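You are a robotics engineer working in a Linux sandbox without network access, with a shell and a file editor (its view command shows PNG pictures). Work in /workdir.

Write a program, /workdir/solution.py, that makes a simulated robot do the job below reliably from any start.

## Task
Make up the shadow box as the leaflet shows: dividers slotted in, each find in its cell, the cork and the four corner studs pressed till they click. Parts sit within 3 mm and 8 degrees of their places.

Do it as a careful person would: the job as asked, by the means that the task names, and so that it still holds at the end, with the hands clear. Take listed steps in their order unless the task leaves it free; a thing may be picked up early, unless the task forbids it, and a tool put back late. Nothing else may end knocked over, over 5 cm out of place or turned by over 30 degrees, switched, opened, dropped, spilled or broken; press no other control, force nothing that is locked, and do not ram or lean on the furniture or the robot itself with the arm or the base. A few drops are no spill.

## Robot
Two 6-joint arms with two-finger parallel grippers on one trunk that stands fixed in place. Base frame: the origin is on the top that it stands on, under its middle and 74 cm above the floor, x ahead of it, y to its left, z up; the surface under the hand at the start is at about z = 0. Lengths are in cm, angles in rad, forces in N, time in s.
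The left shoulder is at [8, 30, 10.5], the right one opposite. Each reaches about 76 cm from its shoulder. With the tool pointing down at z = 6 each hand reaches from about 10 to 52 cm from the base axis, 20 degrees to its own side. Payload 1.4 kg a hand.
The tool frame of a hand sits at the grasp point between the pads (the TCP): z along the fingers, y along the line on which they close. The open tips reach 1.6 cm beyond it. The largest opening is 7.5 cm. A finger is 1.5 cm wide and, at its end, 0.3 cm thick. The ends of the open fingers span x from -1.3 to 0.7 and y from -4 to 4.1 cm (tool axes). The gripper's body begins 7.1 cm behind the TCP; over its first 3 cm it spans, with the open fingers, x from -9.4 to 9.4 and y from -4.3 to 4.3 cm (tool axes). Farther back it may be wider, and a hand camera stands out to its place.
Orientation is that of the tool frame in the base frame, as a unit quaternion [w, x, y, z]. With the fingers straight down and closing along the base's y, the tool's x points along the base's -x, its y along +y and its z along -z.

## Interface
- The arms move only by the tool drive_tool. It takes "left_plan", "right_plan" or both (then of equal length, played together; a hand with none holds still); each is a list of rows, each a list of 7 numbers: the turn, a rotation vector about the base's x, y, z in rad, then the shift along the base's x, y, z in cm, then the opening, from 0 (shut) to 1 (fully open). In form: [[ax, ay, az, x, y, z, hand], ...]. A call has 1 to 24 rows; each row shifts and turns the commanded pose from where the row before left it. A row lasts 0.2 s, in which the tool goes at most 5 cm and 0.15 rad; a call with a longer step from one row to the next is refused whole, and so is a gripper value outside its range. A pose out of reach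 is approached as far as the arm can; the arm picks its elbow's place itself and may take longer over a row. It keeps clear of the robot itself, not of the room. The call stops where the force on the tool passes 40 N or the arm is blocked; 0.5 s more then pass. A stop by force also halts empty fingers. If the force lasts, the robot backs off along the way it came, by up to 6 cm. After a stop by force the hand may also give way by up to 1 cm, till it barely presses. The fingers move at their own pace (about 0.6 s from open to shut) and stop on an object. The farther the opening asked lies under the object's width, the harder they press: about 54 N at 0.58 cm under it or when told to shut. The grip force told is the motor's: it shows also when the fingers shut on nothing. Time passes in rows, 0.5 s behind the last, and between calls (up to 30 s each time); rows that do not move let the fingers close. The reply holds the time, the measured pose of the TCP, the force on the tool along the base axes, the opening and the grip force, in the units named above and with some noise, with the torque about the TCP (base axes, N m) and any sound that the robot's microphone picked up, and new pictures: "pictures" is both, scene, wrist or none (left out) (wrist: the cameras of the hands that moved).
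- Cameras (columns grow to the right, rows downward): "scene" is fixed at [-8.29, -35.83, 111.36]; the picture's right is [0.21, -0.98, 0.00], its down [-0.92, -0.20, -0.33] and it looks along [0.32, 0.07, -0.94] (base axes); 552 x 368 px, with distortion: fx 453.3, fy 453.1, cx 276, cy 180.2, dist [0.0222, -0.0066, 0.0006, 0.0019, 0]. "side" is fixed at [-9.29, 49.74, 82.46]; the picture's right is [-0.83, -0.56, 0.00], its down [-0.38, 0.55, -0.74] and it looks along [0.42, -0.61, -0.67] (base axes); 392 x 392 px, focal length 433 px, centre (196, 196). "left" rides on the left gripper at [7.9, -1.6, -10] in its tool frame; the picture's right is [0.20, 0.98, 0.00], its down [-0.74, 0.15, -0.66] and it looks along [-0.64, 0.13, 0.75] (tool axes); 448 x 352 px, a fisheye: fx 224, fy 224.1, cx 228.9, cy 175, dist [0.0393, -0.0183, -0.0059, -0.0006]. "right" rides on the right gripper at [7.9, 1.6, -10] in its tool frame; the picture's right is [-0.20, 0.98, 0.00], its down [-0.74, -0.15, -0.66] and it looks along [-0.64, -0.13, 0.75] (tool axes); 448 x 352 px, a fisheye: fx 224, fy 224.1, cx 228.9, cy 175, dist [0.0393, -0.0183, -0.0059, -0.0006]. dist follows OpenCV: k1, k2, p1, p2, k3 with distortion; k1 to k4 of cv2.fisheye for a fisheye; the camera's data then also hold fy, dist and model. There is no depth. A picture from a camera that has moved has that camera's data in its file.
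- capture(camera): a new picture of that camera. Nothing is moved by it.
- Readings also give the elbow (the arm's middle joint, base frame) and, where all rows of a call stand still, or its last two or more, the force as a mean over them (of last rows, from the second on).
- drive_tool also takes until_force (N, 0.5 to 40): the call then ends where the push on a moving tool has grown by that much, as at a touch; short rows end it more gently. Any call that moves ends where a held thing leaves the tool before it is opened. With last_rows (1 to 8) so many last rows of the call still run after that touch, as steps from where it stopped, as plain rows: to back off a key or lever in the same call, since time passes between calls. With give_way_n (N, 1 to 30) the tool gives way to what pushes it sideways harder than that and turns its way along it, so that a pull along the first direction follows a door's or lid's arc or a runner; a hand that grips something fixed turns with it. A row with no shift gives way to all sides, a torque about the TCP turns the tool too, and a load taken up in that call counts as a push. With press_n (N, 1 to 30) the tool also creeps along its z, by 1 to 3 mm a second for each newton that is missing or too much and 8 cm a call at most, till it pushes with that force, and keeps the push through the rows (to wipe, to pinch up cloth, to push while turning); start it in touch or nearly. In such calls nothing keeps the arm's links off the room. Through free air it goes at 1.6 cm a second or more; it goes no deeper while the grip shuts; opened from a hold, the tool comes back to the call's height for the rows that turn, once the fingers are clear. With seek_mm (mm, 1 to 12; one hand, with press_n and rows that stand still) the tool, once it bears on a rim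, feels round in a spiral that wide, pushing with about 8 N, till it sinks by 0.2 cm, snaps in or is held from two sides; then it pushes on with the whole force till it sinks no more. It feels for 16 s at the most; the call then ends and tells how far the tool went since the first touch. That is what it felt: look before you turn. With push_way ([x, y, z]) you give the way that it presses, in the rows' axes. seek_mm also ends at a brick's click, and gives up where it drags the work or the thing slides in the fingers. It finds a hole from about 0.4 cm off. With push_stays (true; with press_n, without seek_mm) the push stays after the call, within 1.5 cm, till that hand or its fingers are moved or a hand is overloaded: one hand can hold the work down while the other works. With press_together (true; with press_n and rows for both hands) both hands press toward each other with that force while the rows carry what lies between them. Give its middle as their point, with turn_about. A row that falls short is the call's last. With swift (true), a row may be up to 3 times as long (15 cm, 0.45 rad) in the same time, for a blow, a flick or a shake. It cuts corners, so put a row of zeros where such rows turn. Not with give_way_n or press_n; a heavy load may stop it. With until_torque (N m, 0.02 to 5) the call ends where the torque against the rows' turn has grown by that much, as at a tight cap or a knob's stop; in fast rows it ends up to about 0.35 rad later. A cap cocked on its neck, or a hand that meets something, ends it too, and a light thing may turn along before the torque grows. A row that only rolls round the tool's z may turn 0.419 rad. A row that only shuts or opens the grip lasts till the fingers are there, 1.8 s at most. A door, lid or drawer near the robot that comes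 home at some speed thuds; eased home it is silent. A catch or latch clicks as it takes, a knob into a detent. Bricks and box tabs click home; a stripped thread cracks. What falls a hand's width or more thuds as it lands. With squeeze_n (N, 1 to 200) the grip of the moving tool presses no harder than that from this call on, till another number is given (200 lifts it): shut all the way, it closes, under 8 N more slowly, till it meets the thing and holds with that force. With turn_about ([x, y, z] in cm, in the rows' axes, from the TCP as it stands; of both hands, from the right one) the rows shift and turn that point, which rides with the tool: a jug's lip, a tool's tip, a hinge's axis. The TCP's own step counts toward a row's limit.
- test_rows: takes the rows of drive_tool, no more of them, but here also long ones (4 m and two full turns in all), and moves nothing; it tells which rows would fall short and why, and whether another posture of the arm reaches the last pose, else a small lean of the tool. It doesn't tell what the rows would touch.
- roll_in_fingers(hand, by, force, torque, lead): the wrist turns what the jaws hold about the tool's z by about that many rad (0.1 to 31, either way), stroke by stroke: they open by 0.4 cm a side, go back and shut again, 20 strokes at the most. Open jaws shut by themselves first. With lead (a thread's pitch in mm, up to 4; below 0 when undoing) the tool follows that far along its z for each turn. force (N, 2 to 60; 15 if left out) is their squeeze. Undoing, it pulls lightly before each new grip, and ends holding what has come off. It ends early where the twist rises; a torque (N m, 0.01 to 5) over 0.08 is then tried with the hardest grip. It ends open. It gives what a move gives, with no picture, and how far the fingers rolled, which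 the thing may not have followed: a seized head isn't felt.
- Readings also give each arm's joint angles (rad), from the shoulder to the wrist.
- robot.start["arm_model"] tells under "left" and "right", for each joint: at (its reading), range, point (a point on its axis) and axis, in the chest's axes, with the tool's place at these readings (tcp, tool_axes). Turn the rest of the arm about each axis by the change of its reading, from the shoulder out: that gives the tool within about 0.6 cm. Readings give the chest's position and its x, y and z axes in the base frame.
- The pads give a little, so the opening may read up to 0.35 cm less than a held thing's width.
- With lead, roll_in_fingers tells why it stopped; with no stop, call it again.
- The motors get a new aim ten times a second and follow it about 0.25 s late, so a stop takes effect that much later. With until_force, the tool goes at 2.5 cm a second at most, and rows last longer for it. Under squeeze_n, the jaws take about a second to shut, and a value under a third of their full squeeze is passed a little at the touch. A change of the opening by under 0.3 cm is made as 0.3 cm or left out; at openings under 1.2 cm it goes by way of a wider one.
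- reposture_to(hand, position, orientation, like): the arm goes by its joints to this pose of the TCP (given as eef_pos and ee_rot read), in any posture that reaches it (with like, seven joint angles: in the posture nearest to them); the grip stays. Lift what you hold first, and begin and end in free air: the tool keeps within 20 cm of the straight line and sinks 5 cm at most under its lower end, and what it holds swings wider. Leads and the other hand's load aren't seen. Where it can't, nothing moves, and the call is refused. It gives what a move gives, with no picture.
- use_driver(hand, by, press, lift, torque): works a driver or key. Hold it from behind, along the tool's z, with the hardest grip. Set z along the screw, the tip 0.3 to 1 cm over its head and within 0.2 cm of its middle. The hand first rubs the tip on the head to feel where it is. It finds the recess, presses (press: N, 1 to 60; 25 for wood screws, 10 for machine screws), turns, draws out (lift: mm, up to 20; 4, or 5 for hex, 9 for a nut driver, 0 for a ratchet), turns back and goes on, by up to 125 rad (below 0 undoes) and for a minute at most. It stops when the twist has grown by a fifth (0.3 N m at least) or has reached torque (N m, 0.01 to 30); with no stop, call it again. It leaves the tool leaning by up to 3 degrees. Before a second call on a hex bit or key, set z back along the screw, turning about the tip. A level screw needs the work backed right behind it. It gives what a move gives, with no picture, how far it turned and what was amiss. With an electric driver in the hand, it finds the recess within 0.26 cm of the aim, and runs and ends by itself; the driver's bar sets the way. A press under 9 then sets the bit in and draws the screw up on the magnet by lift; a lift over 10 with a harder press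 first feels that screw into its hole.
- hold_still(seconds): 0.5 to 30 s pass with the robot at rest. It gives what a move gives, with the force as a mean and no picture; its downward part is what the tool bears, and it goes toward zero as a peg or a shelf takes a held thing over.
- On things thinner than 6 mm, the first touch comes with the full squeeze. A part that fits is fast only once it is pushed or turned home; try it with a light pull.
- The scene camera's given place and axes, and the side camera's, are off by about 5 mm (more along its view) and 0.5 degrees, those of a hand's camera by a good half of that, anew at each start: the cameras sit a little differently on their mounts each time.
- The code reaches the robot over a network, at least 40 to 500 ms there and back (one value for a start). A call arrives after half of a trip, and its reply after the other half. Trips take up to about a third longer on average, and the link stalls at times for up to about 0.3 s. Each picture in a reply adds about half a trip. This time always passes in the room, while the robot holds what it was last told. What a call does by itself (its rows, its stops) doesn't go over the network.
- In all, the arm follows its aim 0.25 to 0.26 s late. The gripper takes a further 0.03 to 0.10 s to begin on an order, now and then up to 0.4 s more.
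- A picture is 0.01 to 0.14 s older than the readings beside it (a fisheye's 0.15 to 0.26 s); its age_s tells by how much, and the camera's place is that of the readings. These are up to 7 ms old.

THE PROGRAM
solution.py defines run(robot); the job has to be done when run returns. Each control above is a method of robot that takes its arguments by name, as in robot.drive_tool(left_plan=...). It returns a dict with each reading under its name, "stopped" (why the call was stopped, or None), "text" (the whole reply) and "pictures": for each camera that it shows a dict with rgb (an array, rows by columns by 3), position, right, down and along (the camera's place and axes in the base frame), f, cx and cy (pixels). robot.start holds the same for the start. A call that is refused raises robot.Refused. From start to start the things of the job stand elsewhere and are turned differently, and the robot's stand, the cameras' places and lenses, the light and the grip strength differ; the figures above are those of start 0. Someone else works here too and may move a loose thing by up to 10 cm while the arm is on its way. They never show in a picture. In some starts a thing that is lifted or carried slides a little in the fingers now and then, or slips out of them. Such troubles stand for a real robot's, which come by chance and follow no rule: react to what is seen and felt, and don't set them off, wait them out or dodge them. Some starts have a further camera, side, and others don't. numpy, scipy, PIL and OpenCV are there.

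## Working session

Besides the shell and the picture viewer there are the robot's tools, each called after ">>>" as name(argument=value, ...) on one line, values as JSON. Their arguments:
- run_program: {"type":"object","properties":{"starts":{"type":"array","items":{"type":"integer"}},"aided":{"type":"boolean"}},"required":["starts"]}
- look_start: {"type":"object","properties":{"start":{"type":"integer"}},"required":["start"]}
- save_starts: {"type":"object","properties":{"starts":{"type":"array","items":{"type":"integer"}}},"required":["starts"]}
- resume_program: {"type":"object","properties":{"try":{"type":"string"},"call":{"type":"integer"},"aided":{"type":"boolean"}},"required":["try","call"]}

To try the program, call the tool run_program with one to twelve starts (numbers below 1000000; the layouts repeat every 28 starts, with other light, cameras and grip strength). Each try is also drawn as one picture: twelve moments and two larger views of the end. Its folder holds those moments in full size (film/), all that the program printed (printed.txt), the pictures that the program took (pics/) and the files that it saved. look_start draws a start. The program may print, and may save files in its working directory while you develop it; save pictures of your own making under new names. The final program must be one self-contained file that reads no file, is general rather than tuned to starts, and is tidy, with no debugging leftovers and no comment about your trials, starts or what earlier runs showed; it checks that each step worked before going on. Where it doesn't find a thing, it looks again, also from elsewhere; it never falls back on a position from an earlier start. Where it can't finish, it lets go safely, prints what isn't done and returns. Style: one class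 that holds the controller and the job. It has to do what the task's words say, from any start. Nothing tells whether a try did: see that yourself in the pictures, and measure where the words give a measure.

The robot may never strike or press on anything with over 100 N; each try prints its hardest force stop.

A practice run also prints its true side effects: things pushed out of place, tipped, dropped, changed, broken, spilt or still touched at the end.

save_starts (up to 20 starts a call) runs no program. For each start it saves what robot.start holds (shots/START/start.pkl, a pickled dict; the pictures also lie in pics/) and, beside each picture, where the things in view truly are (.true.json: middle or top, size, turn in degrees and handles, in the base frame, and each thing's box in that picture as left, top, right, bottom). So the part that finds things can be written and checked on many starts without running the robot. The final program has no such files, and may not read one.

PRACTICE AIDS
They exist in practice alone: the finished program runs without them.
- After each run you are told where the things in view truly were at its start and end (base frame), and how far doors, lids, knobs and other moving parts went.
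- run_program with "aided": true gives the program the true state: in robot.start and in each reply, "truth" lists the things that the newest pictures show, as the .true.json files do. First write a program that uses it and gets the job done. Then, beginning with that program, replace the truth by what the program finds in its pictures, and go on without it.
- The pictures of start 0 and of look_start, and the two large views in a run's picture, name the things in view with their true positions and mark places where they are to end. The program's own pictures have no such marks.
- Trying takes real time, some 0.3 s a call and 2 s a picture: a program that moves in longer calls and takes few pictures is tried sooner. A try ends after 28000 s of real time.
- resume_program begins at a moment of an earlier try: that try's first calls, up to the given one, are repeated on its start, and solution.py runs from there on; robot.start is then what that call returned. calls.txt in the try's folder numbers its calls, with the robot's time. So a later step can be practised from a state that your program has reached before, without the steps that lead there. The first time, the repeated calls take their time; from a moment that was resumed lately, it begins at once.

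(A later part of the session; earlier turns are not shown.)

```bash
cd /workdir/tools; python sum.py 019 | grep -E "taps[3-9]|taps1[0-9]|insert False|deliver|^==" | cut -c1-210; sed -n '/^#16[0-9] /,/^#235 /p' ../runs/019_start14/log.txt | cut -c1-120 | head -60
```

```text
== 019_start12
 #456 corner stud left lean 45 cost 5.3 from [53 9] to [38 -23] | insert False; deliver -> False; SET_DOWN; taps1
== 019_start13
== 019_start14
 #160 short divider left lean 20 cost 2.2 from [35 18] to [28 -14] | insert False; deliver -> False; SET_DOWN; taps10
 #257 short divider left lean 20 cost 1.9 from [41 28] to [28 -14] | taps5
 #1202 corner stud right lean 10 cost 1.6 from [32 7] to [25 5] | taps11
== 019_start15
 #443 domino left lean 20 cost 2.0 from [22 -19] to [27 24] | taps4
== 019_start16
 #50 long divider left lean 0 cost 1.5 from [20 28] to [27 -4] | taps7
 #360 domino left lean 0 cost 1.3 from [14 -7] to [23 -1] | taps6
 #496 corner stud left lean 30 cost 8.1 from [14 26] to [34 -15] | deliver -> False; SET_DOWN
== 019_start18
== 019_start19
 #176 red spool left lean 10 cost 2.5 from [2 -17] to [30 19] | deliver -> False; SET_DOWN
 #393 domino right lean 10 cost 2.0 from [47 -24] to [24 13] | taps3
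 #431 mask right lean 10 cost 2.6 from [31 -18] to [30 13] | taps5
== 019_start20
== 019_start21
== 019_start22
 #94 short divider left lean 0 cost 1.6 from [31 38] to [27 10] | slid; insert False; deliver -> False; SET_DOWN; taps7
 #632 mask right lean 20 cost 2.7 from [51 -18] to [30 14] | insert False; deliver -> False; SET_DOWN; taps12
#160 t311  glide rise  err [-0.01 0.06 -0.16] F [-1 2 -1] 
#160 t311  box share 0.87 n 517 [0.07 0.07 0.22] [0 -7 -0]
#160 t311 SEATED short divider rating 0.95 share 0.95 n 36 [-0.04 0.03 -0.00] [7 -7 -0]
#160 t311 PLAN short divider left lean 20 cost 2.2 from [35 18] to [28 -14] 
#162 t314  measure short divider 0.81 [0.24 -0.12 -0.05 -0.00]
#164 t318  settle True n 2 err [0.03 -0.13 0.10] 
#165 t318  measure short divider 0.82 [0.09 0.01 -0.08 0.00]
#168 t324  settle True n 3 err [0.03 0.01 -0.04] 
#169 t325  close True 0.3 51.8 [-0.01 0.00 0.04]
#170 t328  glide rise  err [-0.09 0.09 -0.57] F [-1 -0 -1] 
#170 t328  held merit 0.68 n 35 [0.06 0.00 -0.03] [-0 4 -2]  
#170 t328 pick True
#172 t332  box share 0.88 n 532 [0.08 -0.21 0.01] [0 -3 -4]
#172 t332  held merit 0.89 n 44 [0.03 -0.00 -0.00] [1 -5 -1]  
#173 t334  settle True n 1 err [-0.12 0.10 -0.42] miss [0.16 -0.11 2.49] 3
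#174 t334  box share 0.90 n 452 [-0.11 0.07 0.02] [1 -2 4]
#174 t334  held merit 0.75 n 36 [-0.06 -0.01 0.01] [0 7 -5]  miss [0.28 0.04 2.49] -7
#179 t343  settle True n 5 err [0.02 0.02 -0.23] miss [-0.01 -0.03 2.54] -2
#180 t344  glide insert  err [0.00 0.02 0.73] F [0 -3 4] miss [-0.01 0.00 2.46] -3
#180 t344  BLOCKED excess -0.02 miss [-0.01 0.00 2.46] -3
#181 t344  box share 0.91 n 463 [-0.00 0.01 -0.02] [1 -4 1]
#181 t344  held merit 0.74 n 37 [0.12 -0.00 -0.04] [1 -1 3]  miss [0.10 -0.03 2.48] 1
#183 t348  settle True n 2 err [-0.02 -0.03 0.05] miss [0.02 0.03 2.83] -1
#184 t350  glide insert  err [0.08 -0.16 0.62] F [1 -2 3] miss [-0.13 0.17 2.37] -0
#184 t350  BLOCKED excess -0.11 miss [-0.13 0.17 2.37] -0
#185 t350  box share 0.88 n 450 [-0.01 -0.03 -0.02] [-1 -2 1]
#185 t350  held merit 0.81 n 40 [-0.04 -0.00 0.01] [-1 2 0]  miss [-0.20 0.18 2.39] -1
#190 t360  settle True n 5 err [-0.01 -0.03 0.07] miss [0.07 0.04 2.85] -2
#191 t361  glide insert  err [-0.03 0.03 0.58] F [0 -1 2] miss [0.09 -0.00 2.32] -0
#191 t361  BLOCKED excess -0.16 miss [0.09 -0.00 2.32] -0
#192 t361  box share 0.89 n 447 [-0.02 -0.00 -0.03] [0 -1 -0]
#192 t361  held merit 0.77 n 38 [-0.04 -0.01 0.00] [1 5 -3]  miss [0.06 0.03 2.36] -3
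#195 t367  settle True n 3 err [-0.04 0.01 0.05] miss [-0.03 -0.00 2.83] -2
#196 t369  glide insert  err [-0.07 0.06 0.70] F [-1 -2 4] miss [0.01 -0.04 2.43] -2
#196 t369  BLOCKED excess -0.05 miss [0.01 -0.04 2.43] -2
#197 t369  box share 0.90 n 460 [0.01 0.01 -0.05] [-1 -1 -0]
#197 t369  held merit 0.79 n 39 [0.08 0.00 -0.01] [-1 -8 2]  miss [0.09 -0.05 2.43] 1
#199 t373  settle True n 2 err [-0.04 -0.01 -0.01] miss [0.05 0.10 2.77] -3
#200 t374  glide insert  err [-0.05 -0.00 0.69] F [-0 -3 3] miss [0.04 0.10 2.43] -4
#200 t374  BLOCKED excess -0.05 miss [0.04 0.10 2.43] -4
#201 t374  box share 0.89 n 449 [0.03 0.03 -0.02] [1 -2 0]
#201 t374  held merit 0.89 n 44 [-0.02 0.00 0.00] [-1 2 -1]  miss [0.05 0.08 2.40] -5
#204 t380  settle True n 3 err [0.04 -0.02 -0.01] miss [-0.04 -0.06 2.76] -4
#205 t382  glide insert  err [0.11 -0.05 0.61] F [0 -2 3] miss [-0.13 -0.01 2.35] -2
#205 t382  BLOCKED excess -0.13 miss [-0.13 -0.01 2.35] -2
#206 t382  box share 0.91 n 455 [-0.03 -0.01 -0.02] [-1 -1 1]
#206 t382  held merit 0.71 n 35 [0.05 -0.00 -0.01] [-1 -4 0]  miss [-0.10 0.03 2.36] -2
#211 t392  settle True n 5 err [0.03 -0.06 0.10] miss [0.11 0.06 2.88] 0
#212 t393  glide insert  err [0.01 -0.01 0.58] F [-0 -3 4] miss [0.12 0.04 2.32] -2
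#212 t393  BLOCKED excess -0.17 miss [0.12 0.04 2.32] -2
#213 t393  box share 0.88 n 447 [0.02 0.01 -0.02] [-1 -0 -3]
#213 t393  held merit 0.85 n 42 [0.00 0.00 -0.00] [-1 -0 1]  miss [0.12 0.01 2.32] 2
#217 t401  settle True n 4 err [0.03 -0.04 -0.05] miss [-0.17 0.03 2.73] 1
#218 t402  glide insert  err [0.02 -0.01 0.60] F [-1 -1 1] miss [-0.17 0.03 2.34] -0
#218 t402  BLOCKED excess -0.14 miss [-0.17 0.03 2.34] -0
#219 t402  box share 0.88 n 455 [0.01 -0.04 -0.03] [-1 -1 -2]
#219 t402  held merit 0.77 n 36 [-0.19 -0.00 0.06] [1 2 -0]  miss [-0.41 0.04 2.35] 0
#221 t406  settle True n 2 err [0.02 -0.01 0.04] miss [0.09 0.10 2.81] -4
#222 t408  glide insert  err [0.01 -0.13 0.91] F [1 -4 5] miss [0.05 0.26 2.65] -3
#222 t408  BLOCKED excess 0.16 miss [0.05 0.26 2.65] -3
```

```bash
cd /workdir; ls; ls tools src; wc -l src/*; cat tools/sol_full.py; ls runs | tail -30
```

```text
build
pics
runs
shots
solution.py
src
start0
tools
v
src:
a_geometry.py
b_arm.py
c_models.py
d_vision.py
e_things.py
f_search.py
m_job.py
n_find.py
o_plan.py
p_pick.py
q_put.py

tools:
__pycache__
armcal.py
base.py
boxcal.py
boxcal2.py
boxcal3.py
bundle.py
calstress.py
caltest.py
cam.py
coldata.py
dev.py
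devjob.py
divtest.py
ed.py
findtest.py
fingercal.py
gdata.py
gfit.py
gfit2.py
guard.py
hard.py
hard2.py
heldtest.py
kin.py
layouts.py
lib.py
meas.py
meas2.py
mont.py
moves.py
partcal.py
plantest.py
probes.py
prof.py
rackcal.py
replay.py
selfcal.py
show.py
sol_full.py
stocktest.py
sum.py
trace.py
up.py
   104 src/a_geometry.py
   128 src/b_arm.py
   103 src/c_models.py
   146 src/d_vision.py
   226 src/e_things.py
   194 src/f_search.py
   417 src/m_job.py
    99 src/n_find.py
   122 src/o_plan.py
   137 src/p_pick.py
   228 src/q_put.py
  1904 total
import sys; sys.path.insert(0,'/workdir/tools')
from devjob import *
import resource
def run(robot):
    job=Dev(Rec(robot)); job.patience=14; job.log(SOURCE); job.survey()
    for kind in KINDS:
        if not job.install(kind):
            print('failed',kind.name)
            if job.held: break
    hand=min(HANDS,key=lambda h:norm(SHOULDER[h][:2]-job.box()[:2,3]))
    job.park(OTHER[hand]); job.log('FINAL')
    for q in job.box_views(hand,3):
        view=job.look_from(hand,q,FULL_OPENING)
        for part in job.parts:
            if view and part.seat is not None: job.check_seat(part,view)
    job.park('left'); job.park('right')
    u=resource.getrusage(resource.RUSAGE_SELF); job.log('cpu',u.ru_utime,'mem',u.ru_maxrss)
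019_start12
019_start13
019_start14
019_start15
019_start16
019_start18
019_start19
019_start20
019_start21
019_start22
020_start0
020_start1
020_start10
020_start11
020_start2
020_start3
020_start4
020_start5
020_start6
020_start7
020_start8
020_start9
021_start0
021_start1
021_start2
021_start3
021_start4
021_start5
colours.pkl
guard.pkl
```

```bash
cd /workdir; cat src/q_put.py
```

```text
    # ---- putting in

    def fit_held(self, view):
        """Correct the held part's pose in the tool's axes by a picture, also where it has slid in the fingers."""
        held, kind = self.held, self.held.part.kind
        eye = inverse(self.mount(held.hand))
        bare = Record(image=view.image, tones=view.tones, lens=view.lens, clear=np.full_like(view.clear, 255))
        fingers = [(fingers_model(held.width - 0.1), eye)]
        tool = inverse(held.pose)
        pinch = flat_pose(*apply(tool, (0, 0, 1))[:2], np.arctan2(-tool[0, 1], tool[1, 1]), kind.band[1] - 0.4)

        def moved(step):
            return nudged(pinch, step) @ inverse(pinch)

        def best_fit(spread, steps):
            _, J = linearised(lambda step: offset(np.eye(4), moved(step)), np.zeros(6))
            spread = J @ np.diag(np.array(spread) ** 2) @ J.T
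            fits = [fit(bare, kind.solid, eye @ held.pose, spread, (2.5, 2, 1.5, 1.5), eye @ held.pose @ moved(step), fingers)
                    for step in steps]
            for found in fits:
                found.shift = norm((inverse(pinch) @ inverse(eye @ held.pose) @ found.pose @ pinch)[:3, 3])
                found.merit = found.share * looks_like(kind, bare, found.pose) - 0.1 * found.shift
            return max(fits, key=lambda each: each.merit)

        yaw = 0.01 if kind.racked or kind.period > 1 else 0.06 if kind.period else 1e-4
        found = best_fit([0.2, 0.03, 0.01, 0.006, 0.012, yaw], [(x, 0, 0, 0, 0, 0) for x in np.linspace(-0.5, 0.5, 9)])
        if found.shift > 0.22 or found.merit < 0.6:
            steps = [(x, 0, z, 0, pitch / max(1, kind.radius), 0)
                     for x in (-0.3, 0, 0.3) for z in (0.15, -0.1, -0.35, -0.6) for pitch in (-0.3, 0, 0.3)]
            slid = best_fit([0.2, 0.03, 0.4, 0.01, 0.15, yaw], steps)
            if slid.merit > max(0.6, found.merit + (0.15 if found.shift < 0.22 else -0.05)) and slid.shift > 0.22:
                found, held.doubt = slid, 0.3
        if found.merit > 0.35 + found.shift / 3:
            held.pose = inverse(eye) @ found.pose
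        held.last = found

    def sight_box(self, view):
        """The box's pose as this picture shows it, even if it was moved; None where it doesn't show."""
        def fitted(shift, turn):
            others = [(solid, T) for solid, T in self.others_in(view) if solid is not BOX and shift < 1]
            if self.held:
                others.append((self.held.part.kind.solid, inverse(self.mount(view.hand)) @ self.held.pose))
            self.covariance[BOX_STATE, BOX_STATE] += np.diag([shift, shift, turn, 0]) ** 2
            return self.fit_box(view, others)

        found = fitted(0.05, 0.003)
        if found.share < 0.68:
            covariance = self.covariance.copy()
            elsewhere = fitted(4, 0.1)
            if elsewhere.good and elsewhere.share > found.share + 0.08:
                self.learn([elsewhere.clue])
                view.camera = self.camera(view.hand, view.q)
                found = fitted(0.2, 0.02)
            else:
                self.covariance = covariance
        if not found.good:
            return None
        self.learn([found.clue])
        view.camera = self.camera(view.hand, view.q)
        return view.camera @ found.pose

    def find_box_again(self, hand):
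        """Look for the box from other places. Tells whether it was found."""
        for q in self.box_views(hand, 4):
            view = self.look_from(hand, q)
            if view and self.sight_box(view) is not None:
                return True
        return False

    def stance_with_load(self, where):
        """The best way for the hand to stand with the held part at this pose, or None."""
        return self.stance(self.held.hand, self.held.part, where, Record(width=self.held.width, pose=inverse(self.held.pose)))

    def deliver(self, goal):
        """Carry the held part to its goal in the box, put it in and let go. Tells whether it is in."""
        held, hand = self.held, self.held.hand
        for _ in range(8):
            expected = self.box()
            stance = self.stance_with_load(expected @ goal) if self.holding() else None
            if stance is None:
                return False
            seat = goal @ stance.spin
            view = self.hover(hand, stance)
            if view is None or not self.holding():
                continue
            box = self.sight_box(view)
            if box is None and not self.find_box_again(hand):
                return False
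            if box is not None and norm(offset(expected @ seat, self.box() @ seat)[:2]) < 1.5:
                self.fit_held(view)
                if self.insert(seat, box):
                    self.let_go(stance.opening)
                    held.part.seat = goal
                    return True
                self.ease(hand)
                self.rise(hand)
                if norm(offset(expected, self.box())[:2]) < 1.5:
                    return False
        return False

    def insert(self, seat, box):
        """Let the held part down into its seat, tapping round it where it doesn't go in. Tells whether it is in."""
        held, hand, kind = self.held, self.held.hand, self.held.part.kind
        depth, lever = kind.entry - seat[2, 3], kind.radius * kind.racked
        along = yaw_of(self.tool(hand))

        def tool_at(height, aside=(0, 0)):
            return shifted(box @ seat, apply(flat_pose(0, 0, along), (*aside, height))) @ inverse(held.pose)

        def height_now():
            return offset(box @ seat, self.tool(hand) @ held.pose)[2]

        def look_closely():
            """Measure the box and the part anew. Returns how much that changes the tool's goal."""
            nonlocal box
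            view, before = self.look(hand), tool_at(0)
            box = self.sight_box(view)
            if box is None or not self.holding():
                return np.inf
            self.fit_held(view)
            return norm(offset(before, tool_at(0))[:3])

        for _ in range(3):
            change = look_closely() if self.settle(hand, tool_at(depth + 0.45 + held.doubt), 0.3, lever) else np.inf
            if change > 1.5:
                return False
            if change < 0.3:
                break
        for tap, aside in enumerate(TAPS):
            if not (self.settle(hand, tool_at(depth + 0.3 + held.doubt, aside), kind.play, lever)
                    and self.glide(hand, tool_at(max(depth - 0.75 - held.doubt, -0.45), aside), step=0.3, still=1)):
                return False
            if height_now() > depth - min(0.4, depth / 2) + 0.02 * tap:
                self.bear_on(height_now() - depth)
            elif kind.pressed:
                if self.press(hand, tool_at(-0.2, aside)):
                    return True
                self.ease(hand)
            elif any(self.glide(hand, tool_at(-0.45, aside), push, step=0.5, still=1) and height_now() < 0.2 + held.doubt
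                     for push in (0, 7)):
                return True
            if look_closely() > 1.5:
                return False
        return False

    def bear_on(self, excess):
        """Correct a slid part's pose along the camera's line of sight, as it touches what it seems to lie above by excess."""
        held = self.held
        if abs(excess) < 3 * held.doubt:
            sight = (inverse(held.pose) @ self.mount(held.hand))[:3, 3]
            held.pose, held.doubt = held.pose @ pose(-excess * sight / sight[2]), 0.0

    def press(self, hand, T):
        """Press toward a pose of the tool, harder and harder. Tells whether something clicked."""
        for push in (6, 12, 18, 24, 29):
            moved = self.glide(hand, T, push, step=0.6, still=1)
            if "snap" in self.reply["text"] or not moved:
                break
        return "snap" in self.reply["text"]

    def ease(self, hand):
        """Take back the push on the tool."""
        self.glide(hand, self.tool(hand), step=1.5)

    def let_go(self, opening):
        """Ease the push, open the fingers and leave upward. Returns where the part was left."""
        hand = self.held.hand
        self.ease(hand)
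        where = self.tool(hand) @ self.held.pose
        self.drive(hand, grip=opening, still=1)
        self.held = None
        self.rise(hand, step=1.0, still=1, picture=True)
        return where

    def set_down(self, target=None):
        """Set the held part down on the table, at the target or else at a free spot. Tells whether it stands there."""
        held, hand = self.held, self.held.hand
        spots, here = self.free_spots(held.part), self.tool(hand) @ held.pose
        strain = (norm(spots - SHOULDER[hand][:2], axis=1) - 33) ** 2 / 4 + norm(spots - here[:2, 3], axis=1)
        turns = np.arange(0, held.part.kind.period + 0.01, np.pi / 4)
        for where in [target] * (target is not None) + [flat_pose(*spots[i], yaw) for i in np.argsort(strain)[:40:2] for yaw in turns]:
            stance = self.stance_with_load(where)
            view = stance and self.hover(hand, stance)
            if not self.holding():
                return False
            if view:
                self.fit_held(view)
                height = self.feel_table(hand, where @ stance.spin @ inverse(held.pose))
                if height is not None:
                    held.part.pose = levelled(self.let_go(stance.opening))
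                    return True
                self.rise(hand)
        return False

    def check_seat(self, part, view):
        """Fit a part at its seat in a picture. The result tells how well it shows and how far it is off, or is None."""
        box = self.sight_box(view)
        if box is None:
            return None
        kind, expected = part.kind, inverse(view.camera) @ box @ part.seat
        spread = [0.2, 0.2, 0.05, 0.03, 0.03, 0.1 if kind.period else 1e-4]
        found = fit(view, kind.solid, expected, spread, (4, 3, 2, 1.5), others=self.others_in(view, part))
        found.rating, found.miss = found.share * looks_like(kind, view, found.pose), offset(expected, found.pose)
        return found

    def install(self, kind):
        """Put all parts of a kind in their seats. Tells whether they are."""
        for _ in range(4 + 3 * len(kind.goals)):
            parts = [part for part in self.parts if part.kind is kind and part.seat is None]
            if not parts:
                return True
            plan = self.approach([part for part in parts if part.pose is not None])
            if plan is None:
                for part in parts:
                    part.pose = None
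                self.shunned.clear()
                self.look_everywhere()
            elif self.pick_up(plan):
                if plan.seat is None:
                    self.set_down(plan.target)
                elif self.deliver(plan.seat):
                    self.check_seat(plan.part, self.look(plan.hand))
            if self.held and self.holding() and not self.set_down() and self.holding():
                return False
            if self.held:
                self.lose()
        return all(part.seat is not None for part in self.parts if part.kind is kind)
```

```bash
cd /workdir; cat src/m_job.py
```

```text
# ------------------------------------------------------------------------------------ the controller

# The calibration state: per arm ten joint errors and the camera's [shift, turn] on its mount; then the box.
ERRORS = {"left": slice(0, 10), "right": slice(16, 26)}
MOUNT = {"left": slice(10, 16), "right": slice(26, 32)}
BOX_STATE = slice(32, 36)  # x, y, yaw, z
STATE_SPREAD = np.array(([0.03] * 6 + [0.015] * 4 + [0.2, 0.2, 0.45] + [0.005] * 3) * 2 + [1.5, 1.5, 0.06, 0.05])
ARM_NOISE = np.array([0.05] * 3 + [0.003] * 3)  # what the arm's model leaves unexplained, at the tool
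CLEAR_HEIGHT = 5.2  # above everything that lies on the table
PARKED_HEIGHT = 40  # the least height of a parked tool
CARRY_HEIGHT = 5.9  # of a carried part's bottom
TAPS = [(0, 0), (0, 0), (0.07, 0), (-0.07, 0), (0, 0.07), (0, -0.07), (0.14, 0), (-0.14, 0), (0.09, 0.09), (-0.09, -0.09),
        (0.09, -0.09), (-0.09, 0.09)]  # where to try a seat, along the fingers' width and across it
UNREACHABLE = 100  # the cost of a stance that can't be taken
GLIMPSED, FOUND = 0.3, 0.5  # the least ratings of a part seen from afar and from near by


def cheapest(plans):
    return min(filter(None, plans), key=lambda plan: plan.cost, default=None)


class ShadowBoxJob:
    """Controls the two arms and does the job."""

    def __init__(self, robot):
        self.robot, self.reply = robot, robot.start
        self.aim = {hand: self.reading(hand) for hand in HANDS}
        self.grip = {hand: min(FULL_OPENING, self.reply[hand + "_opening"]) for hand in HANDS}
        self.state, self.covariance = np.zeros(len(STATE_SPREAD)), np.diag(STATE_SPREAD ** 2)
        self.lag = {hand: np.zeros(6) for hand in HANDS}  # how far the joints come to rest short of their aim
        self.held = None  # the part in the fingers, its hand and its pose in the tool's axes
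        self.lenses = {hand: lens_of(self.reply["pictures"][hand]) for hand in HANDS}
        self.views = []  # the latest pictures of all the table
        self.parts = [Record(kind=kind, pose=None, seat=None) for kind in KINDS for _ in kind.goals]
        self.shunned = []  # (hand, joint angles, price) of stances that didn't work
        self.stances = {}  # those worked out for the plan in the making
        self.mirages = []  # (kind, spot) where a part seemed to be and wasn't
        self.leaflet = self.table = self.rack = None

    # ---- where things are

    def reading(self, hand):
        return pose_from_reading(self.reply[hand + "_eef_pos"], self.reply[hand + "_ee_rot"])

    def angles(self, hand):
        """The joint angles by the motors, worked out from the finer reading of the tool's pose."""
        q = joints_for(hand, self.reading(hand))
        return np.delete(self.reply[hand + "_joint angles"], 2) if q is None else q

    def links(self, hand, q=None, state=None):
        q, state = self.angles(hand) if q is None else q, self.state if state is None else state
        return forward(hand, q + joint_errors(state[ERRORS[hand]], q))

    def tool(self, hand, q=None, state=None):
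        """The true pose of the tool."""
        return self.links(hand, q, state)[3]

    def mount(self, hand, state=None):
        """The camera's pose in the tool's axes."""
        return nudged(CAMERA[hand], (self.state if state is None else state)[MOUNT[hand]])

    def camera(self, hand, q=None, state=None):
        return self.tool(hand, q, state) @ self.mount(hand, state)

    def box(self, state=None):
        return flat_pose(*(self.state if state is None else state)[BOX_STATE])

    def angles_for(self, hand, T):
        """The motor angles that truly bring the tool to this pose, or None."""
        q = joints_for(hand, T)
        if q is None:
            return None
        errors = self.state[ERRORS[hand]]
        return q - joint_errors(errors, q - joint_errors(errors, q))

    def place_of(self, part):
        """Where a part stands, loose or in the box; None while it is held or not found."""
        return part.pose if part.seat is None else self.box() @ part.seat

    def in_box(self, where):
        return (abs(offset(self.box(), where)[:2]) < (BOX_LENGTH, BOX_WIDTH)).all()

    def obstacles(self, but=None):
        """The models and poses of what lies on the table."""
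        found = [(BOX, self.box()), (RACK, self.rack), (FEET, np.eye(4))]
        found += [(part.kind.solid, self.place_of(part)) for part in self.parts if part is not but]
        return [(solid, where) for solid, where in found if where is not None]

    def gap_to_things(self, points, but=None):
        """Each point's distance from the nearest thing on the table, up to a few cm."""
        gaps = np.full(len(points), 6.0)
        for solid, where in self.obstacles(but):
            local = apply(inverse(where), points)
            if norm(local, axis=1).min() < solid.reach + 6:
                gaps = np.minimum(gaps, distance_to(solid, local))
        return gaps

    def clearance(self, hand, q, other_q=None, loaded=True):
        """The arm's least distance from the leaflet, the table's edge, the rest of the robot and things below."""
        links = self.links(hand, q)
        arm = link_spheres(links)
        spheres = np.vstack([arm, finger_spheres(links)])
        low = arm[arm[:, 2] - arm[:, 3] < CLEAR_HEIGHT]
        gaps = [body_gaps(links) + 2 * (np.arange(len(FIXED_SPHERES) + 5) >= len(FIXED_SPHERES))]
        if loaded and self.held and self.held.hand == hand:
            load = apply(links[3] @ self.held.pose, np.c_[np.linspace(-1, 1, 7) * self.held.part.kind.radius, np.zeros((7, 2))])
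            spheres = np.vstack([spheres, np.c_[load + (0, 0, 1), np.ones(7)]])
            low = np.vstack([low, np.c_[load, np.full(7, 0.6)][load[:, 2] < CLEAR_HEIGHT]])
            gaps.append(sphere_gaps(spheres[-7:], FIXED_SPHERES))
        centres, radii = spheres[:, :3], spheres[:, 3]
        gaps += [leaflet_gap(apply(inverse(self.leaflet), centres)) - radii - 1,
                 (self.table[:, 2] - centres[:, :2] @ self.table[:, :2].T).min(1) - radii,
                 sphere_gaps(spheres, link_spheres(self.links(OTHER[hand], other_q))) - 1]
        if len(low):
            gaps.append(np.minimum(low[:, 2], self.gap_to_things(low[:, :3])) - low[:, 3])
        return min(gap.min() for gap in gaps)

    # ---- moving

    def rows_through(self, hand, poses, step=4.9, turn_step=0.148):
        """The rows that lead from the hand's aim through these poses of its readings."""
        rows, last = [], self.aim[hand]
        for T in poses:
            turn, shift = turn_of(T @ inverse(last)), T[:3, 3] - last[:3, 3]
            count = int(max(norm(turn) / turn_step, norm(shift) / step)) + 1
            rows += [[*(turn / count).tolist(), *(shift / count).tolist(), self.grip[hand] / FULL_OPENING]] * count
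            last = T
        return rows

    def drive(self, hand, poses=(), grip=None, still=0, step=4.9, picture=False, **options):
        """Command the tool through these poses of its readings, at most step a row. Tells whether all rows ran."""
        self.grip[hand] = self.grip[hand] if grip is None else float(np.clip(grip, 0, FULL_OPENING))
        rows = self.rows_through(hand, poses, step)
        rows += [[0.0] * 6 + [self.grip[hand] / FULL_OPENING]] * max(still, not rows)
        while rows:
            batch, rows = rows[:24], rows[24:]
            shown = {"pictures": "wrist"} if picture and not rows else {}
            self.reply = self.robot.drive_tool(**{hand + "_plan": batch}, **shown, **options)
            if self.reply["stopped"] or "out of reach" in self.reply["text"]:
                self.aim[hand] = self.reading(hand)
                return False
        self.aim[hand] = poses[-1] if len(poses) else self.aim[hand]
        return True

    def in_reach(self, hand, path):
        """Whether the robot would take the arm through these joint angles."""
        some = [path[i] for i in np.unique(np.linspace(0, len(path) - 1, 24).round().astype(int))]
        rows = self.rows_through(hand, [forward(hand, q)[3] for q in some], np.inf, np.inf)
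        return "fall short" not in self.robot.test_rows(**{hand + "_plan": rows})["text"]

    def leg(self, hand, start, goal):
        """Joint angles, one set a row, that lead from start to goal with the tool's height changing evenly."""
        ends = [forward(hand, q)[3] for q in (start, goal)]
        probes = [forward(hand, start + (goal - start) * share)[3] for share in np.linspace(0, 1, 7)]
        steps = np.array([offset(a, b) for a, b in zip(probes, probes[1:])])
        count = int(6 * max(norm(steps[:, :3], axis=1).max() / 4, norm(steps[:, 3:], axis=1).max() / 0.14)) + 1
        shares = np.clip((np.arange(count + 1) + 0.5) / count, 0, 1)
        path = []
        for share in shares[:-1]:
            q = start + (goal - start) * share
            T = forward(hand, q)[3]
            dip = ends[0][2, 3] + (ends[1][2, 3] - ends[0][2, 3]) * share - T[2, 3]
            lifted = joints_for(hand, raised(T, dip)) if dip > 0 and T[2, 3] < 16 else q
            path.append(lifted if joint_margin(lifted) > 0.01 else q)
        return path + [goal]

    def route(self, hand, start, goal, onward):
        """A clear path between two sets of joint angles, drawn in toward the shoulder where need be, or None."""
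        def drawn_in(q, roll):
            return np.array([q[0], -0.12, 1.85, 1.41, np.pi / 2, roll])

        needed = min(0.0, self.clearance(hand, start), self.clearance(hand, goal)) - 0.3
        middle = (start + goal) / 2
        for stops in ([], [drawn_in(middle, middle[5])], [drawn_in(start, start[5])], [drawn_in(goal, goal[5])],
                      [drawn_in(start, start[5]), drawn_in(goal, goal[5])],
                      [np.r_[start[0], 0.1, 1.6, 1.2, np.pi / 2, start[5]], np.r_[goal[0], 0.1, 1.6, 1.2, np.pi / 2, goal[5]]]):
            corners = [start, *stops, goal]
            path = [q for a, b in zip(corners, corners[1:]) for q in self.leg(hand, a, b)]
            if all(self.clearance(hand, q) > needed for q in path) and self.in_reach(hand, [*path, *onward]):
                return path
        return None

    def travel(self, hand, goal, onward=(), grip=None, **options):
        """Take the arm through free air to these joint angles, if it can go on to those onward. Tells whether it got there."""
        if grip is not None and grip < self.grip[hand] - 0.3:
            self.drive(hand, grip=grip)
        path = self.route(hand, self.angles(hand), goal, onward)
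        return path is not None and self.drive(hand, [forward(hand, q)[3] for q in path], grip, **options)

    def park(self, hand):
        """Fold the arm up out of the other's way."""
        if self.reading(hand)[2, 3] > PARKED_HEIGHT:
            return True
        return any(self.clearance(hand, q) > 0 and self.travel(hand, q)
                   for q in (PARKED + [azimuth, 0, 0, 0, 0, 0] for azimuth in (-0.3, 0, 0.4, -0.8)))

    def glide(self, hand, T, push=0.0, **options):
        """Move straight to a true pose of the tool, allowing for the joints' lag, and aim beyond it to push down there."""
        q = self.angles_for(hand, T)
        if q is None:
            return False
        _, slope = linearised(lambda angles: apply(self.tool(hand, angles), (0, 0, TIP))[2:], q)
        return self.drive(hand, [forward(hand, q + self.lag[hand] - push * slope[0] / JOINT_STIFFNESS)[3]], **options)

    def settle(self, hand, T, tolerance, lever=0.0, upright=0.6, run_up=0.8):
        """Bring the tool to a true pose within tolerance, also at lever from it; a miss in height counts by upright.

        The joints' friction leaves them short by an amount that depends on their way, so each try comes down
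        on the pose in the same way, with every joint moving, and corrects the aim by what the last one missed.
        """
        goal, above = self.angles_for(hand, T), self.angles_for(hand, raised(T, run_up))
        if goal is None or above is None:
            return False
        way = np.where(above - goal < -0.003, -1, 1) * np.maximum(abs(above - goal), 0.014)
        for attempt in range(5):
            aim = goal + self.lag[hand]
            if not self.drive(hand, [forward(hand, aim + way * share)[3] for share in (1, 1, 0.45, 0)], still=2):
                if self.reply["stopped"]:
                    return False
                self.drive(hand, [forward(hand, aim)[3]], still=2)
                return norm(offset(T, self.tool(hand))[:3]) < 0.5 + tolerance
            self.lag[hand] = np.clip(self.lag[hand] + (goal - self.angles(hand)) * (0.7 if attempt > 1 else 1), -0.04, 0.04)
            here = self.tool(hand)
            if norm([*(here[:3, 3] - T[:3, 3]) * (1, 1, upright), lever * turn_of(here @ inverse(T))[2]]) < tolerance * (1 + attempt / 4):
                break
        return True

    # ---- looking

    def view_of(self, name, picture):
        """A picture with what is needed to measure in it."""
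        hand = name if name in HANDS else None
        view = Record(hand=hand, image=picture["rgb"].astype(np.float32), lens=lens_of(picture), gripper=None)
        view.tones = colours(view.image)
        if hand:
            view.q = self.angles(hand)
            view.camera = self.camera(hand)
            view.gripper = inverse(self.mount(hand)), self.reply[hand + "_opening"]
        else:
            view.camera = pose_from_axes(picture["position"], [picture[axis] for axis in ("right", "down", "along")])
        arms = [link_spheres(self.links(side))[~HAND_SPHERES | (side != hand)] for side in HANDS]
        view.clear = clear_pixels(view.lens, view.camera, np.vstack([FIXED_SPHERES, *arms]), view.gripper)
        return view

    def look(self, name):
        """A new picture, or the one that came with the last move."""
        pictures = self.reply.get("pictures") or {}
        picture = pictures.pop(name, None) or self.robot.capture(camera=name)["pictures"][name]
        return self.view_of(name, picture)

    def look_from(self, hand, q, grip=None, onward=()):
        return self.look(hand) if self.travel(hand, q, onward, grip=grip, still=2, picture=True) else None

    def viewpoints(self, hand, heights):
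        """Joint angles all round the arm from which its camera looks down on the table."""
        found = []
        side = -1 if hand == "left" else 1
        for azimuth in np.arange(-90, 106, 15) * DEG * side:
            for radius in (22, 29, 36, 42):
                place = SHOULDER[hand][:2] + radius * np.array([np.cos(azimuth), np.sin(azimuth)])
                for yaw, lean in ((0, 0), (-50, -10), (50, -10), (-95, -20), (95, -20)):
                    options = (self.angles_for(hand, tool_pose((*place, z), azimuth + yaw * DEG, lean * DEG)) for z in heights)
                    q = next((q for q in options if joint_margin(q) > 0.07), None)
                    if q is not None and self.clearance(hand, q) > 2 and guard_gap(q, FULL_OPENING) > 1:
                        found.append(q)
        return found

    def shows(self, camera, view, points):
        """How well a camera at this pose, masked like the view, shows each point: 0 (not) to 1 (near, from above)."""
        local = apply(inverse(camera), points)
        distance = norm(local, axis=1)
        visible = sample(view.clear, project(view.lens, local)[None])[0] > 200
        return visible * np.clip((camera[2, 3] / distance - 0.5) * 4, 0, 1) * np.clip((55 - distance) / 15, 0, 1)

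    def blank_view(self, hand, opening=FULL_OPENING):
        """The lens of a hand's camera and what the gripper leaves of its picture."""
        lens = self.lenses[hand]
        return Record(lens=lens, clear=clear_pixels(lens, np.eye(4), np.empty((0, 4)), (inverse(self.mount(hand)), opening)))

    def sweep(self, centre=None):
        """Picture all the table that the arms reach, or the part of it round a place. Returns the views."""
        spots = GRID[::3, ::3].reshape(-1, 2)
        spots = np.c_[spots, np.zeros(len(spots))]
        nearest = np.min([norm(spots[:, :2] - SHOULDER[hand][:2], axis=1) for hand in HANDS], 0)
        behind = apply(inverse(self.leaflet), spots)
        spots = spots[(nearest > 8) & (nearest < 64) & (spots[:, 0] > -4) & (behind[:, 0] < np.where(abs(behind[:, 1]) < 21, 0, 14))
                      & ((self.table[:, 2] - spots[:, :2] @ self.table[:, :2].T).min(1) > 5)]
        if centre is not None:
            spots = spots[norm(spots[:, :2] - centre[:2, 3], axis=1) < 14]
        options = []
        for hand in HANDS:
            blank = self.blank_view(hand)
            options += [(hand, q, self.shows(self.camera(hand, q), blank, spots)) for q in self.viewpoints(hand, (14.5, 13, 11))]
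        wanted, chosen = np.ones(len(spots)), []
        while options and len(chosen) < 14:
            best = max(options, key=lambda option: option[2] @ wanted)
            if best[2] @ wanted < min(10, len(spots) / 20):
                break
            chosen.append(best)
            wanted *= 1 - 0.9 * best[2]
        lower_first = sorted(HANDS, key=lambda hand: self.reading(hand)[2, 3] > PARKED_HEIGHT)
        return [view for hand in lower_first for view in self.tour(hand, [q for side, q, _ in chosen if side == hand])]

    def tour(self, hand, stops):
        """Pictures from each of these joint angles, the nearest first."""
        views, stops = [], list(stops)
        if stops:
            self.park(OTHER[hand])
        while stops:
            stops.sort(key=lambda q: norm(q - self.angles(hand)))
            views.append(self.look_from(hand, stops.pop(0), FULL_OPENING))
        return [view for view in views if view]

    # ---- calibration

    def learn(self, clues):
        self.state, self.covariance = estimate(self.state, self.covariance, clues, self.state)

    def finger_clue(self, hand):
        """Where the camera sits on its mount, from the open fingers, which stand still in its pictures."""
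        views = [view for view in self.views if view.hand == hand and view.gripper[1] > FULL_OPENING - 0.1]
        image = np.median([view.image for view in views], 0)
        steady = Record(image=image, lens=views[0].lens, clear=np.full(image.shape[:2], 255, np.uint8))
        found = fit(steady, OPEN_FINGERS, inverse(CAMERA[hand]), [0.3] * 3 + [0.005] * 3, (8, 6, 4, 3, 2, 1.5))
        trust = found.information * (found.share > 0.6)
        return lambda state: offset(found.pose, inverse(self.mount(hand, state))), trust

    def fit_box(self, view, others=(), flipped=False):
        """Fit the box in a hand's picture. The result also holds the clue that this gives on the state."""
        def expected(state):
            return inverse(self.camera(view.hand, view.q, state)) @ self.box(state)

        guess = expected(self.state)
        _, J = linearised(lambda state: offset(guess, expected(state)), self.state)
        from_tool = inverse(self.tool(view.hand, view.q)) @ self.box()
        _, K = linearised(lambda step: offset(from_tool, nudged(np.eye(4), step) @ from_tool), np.zeros(6))
        noise = K @ np.diag(ARM_NOISE ** 2) @ K.T
        spread = J @ self.covariance @ J.T + noise
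        doubt = np.sqrt(np.trace(spread[:3, :3]) + 100 * np.trace(spread[3:, 3:]))
        guess, fits = guess @ flat_pose(0, 0, np.pi * flipped), []
        draws = np.random.default_rng(0).multivariate_normal(np.zeros(6), spread, int(6 * np.sqrt(spread[2, 2]))) * 1.3
        for step in [np.zeros(6), *draws, *-draws]:
            starts = scan(view, BOX, nudged(guess, step), min(11, 2 * doubt), np.arange(-10, 11, 2.5) * DEG, 0.4) if doubt > 0.5 else []
            fits += [fit(view, BOX, guess, spread * 4, (8, 8, 6, 6, 5, 4, 3, 2, 1.5), start, others)
                     for start in starts[:2 if fits else 1 + round(doubt)] or [guess]]
            found = max(fits, key=lambda each: each.count * each.share)
            if found.share > 0.55 or doubt < 1.5:
                break
        trust = np.linalg.inv(np.linalg.inv(found.information + 1e-3 * np.eye(6)) * 4 + noise)
        found.clue = lambda state: offset(found.pose, expected(state)), trust
        found.good = found.share > 0.55 and found.count > 70
        return found

    def box_views(self, hand, count):
        """Joint angles, unlike each other, from which the hand's camera sees much of the box."""
        points = apply(self.box(), CELL_POINTS)
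        blank = self.blank_view(hand)
        options = [(self.shows(camera, blank, points).mean() * min(1.0, 26 / norm(camera[:3, 3] - points.mean(0))), q)
                   for q in self.viewpoints(hand, (9, 7.5)) for camera in [self.camera(hand, q)]]
        chosen = []
        while options and len(chosen) < count:
            chosen.append(max(options, key=lambda o: o[0] * min([1.5] + [norm(o[1] - q) for q in chosen]) ** 0.5)[1])
        return chosen

    def calibrate(self, close):
        """Work out each arm's errors and the box's pose from pictures of the fingers and of the box, close ones first.

        Tells whether the box stood still from the first close view to the last and both hands saw it well.
        """
        box = find_box(close)
        mean, covariance = np.r_[np.zeros(BOX_STATE.start), box[:2, 3], yaw_of(box), 0], np.diag(STATE_SPREAD ** 2)
        fingers = [self.finger_clue(hand) for hand in HANDS]
        self.state, self.covariance = estimate(mean, covariance, fingers, mean)
        if sum(self.fit_box(view, flipped=True).count - self.fit_box(view).count for view in self.best_of_box(close)[:4]) > 0:
            mean[BOX_STATE][2] += np.pi
            self.state[BOX_STATE][2] += np.pi
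        clues = {}
        for view in self.best_of_box(close) * 2 + self.best_of_box([view for view in self.views if view.hand]):
            found = None if id(view) in clues else self.fit_box(view)
            if found and found.good and (any(view is each for each in close) or surprise(found.clue, self.state) < 150):
                clues[id(view)] = found.clue
                self.state, self.covariance = estimate(mean, covariance, fingers + list(clues.values()), self.state)
        for view in self.views:
            if view.hand:
                view.camera = self.camera(view.hand, view.q)
        agreeing = [id(view) in clues and surprise(clues[id(view)], self.state) < 60 for view in close]
        return agreeing[0] and agreeing[-1] and {view.hand for view, good in zip(close, agreeing) if good} == set(HANDS)

    def best_of_box(self, views):
        """The views that show a fair part of the box, the best first."""
        points = apply(self.box(), CELL_POINTS)
        rated = [(self.shows(view.camera, view, points).mean(), view) for view in views]
        return [view for share, view in sorted(rated, key=lambda pair: -pair[0]) if share > 0.2]

    def map_room(self):
        self.leaflet = find_leaflet(self.views)
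        self.table = table_edge(self.views)

    def survey(self):
        """Find the leaflet, the table, the box and the parts, and calibrate both arms."""
        self.views = [self.look(name) for name in list(self.reply["pictures"])]
        self.map_room()
        box = find_box(self.views)
        self.state[BOX_STATE] = *box[:2, 3], yaw_of(box), 0
        self.views += self.sweep()
        box = find_box(self.views)
        self.state[BOX_STATE] = *box[:2, 3], yaw_of(box), 0
        for _ in range(3):
            right, left = (self.box_views(hand, 4) for hand in ("right", "left"))
            close = self.tour("right", right[:1]) + self.tour("right", right[1:]) + self.tour("left", left) + self.tour("right", right[:1])
            self.views += close
            if self.calibrate(close):
                break
        self.map_room()
        self.views = [view for view in self.views if view.hand]
        self.rack = find_rack(self.views, self.open_table(GRID, 4))
        self.take_stock(self.views)
```

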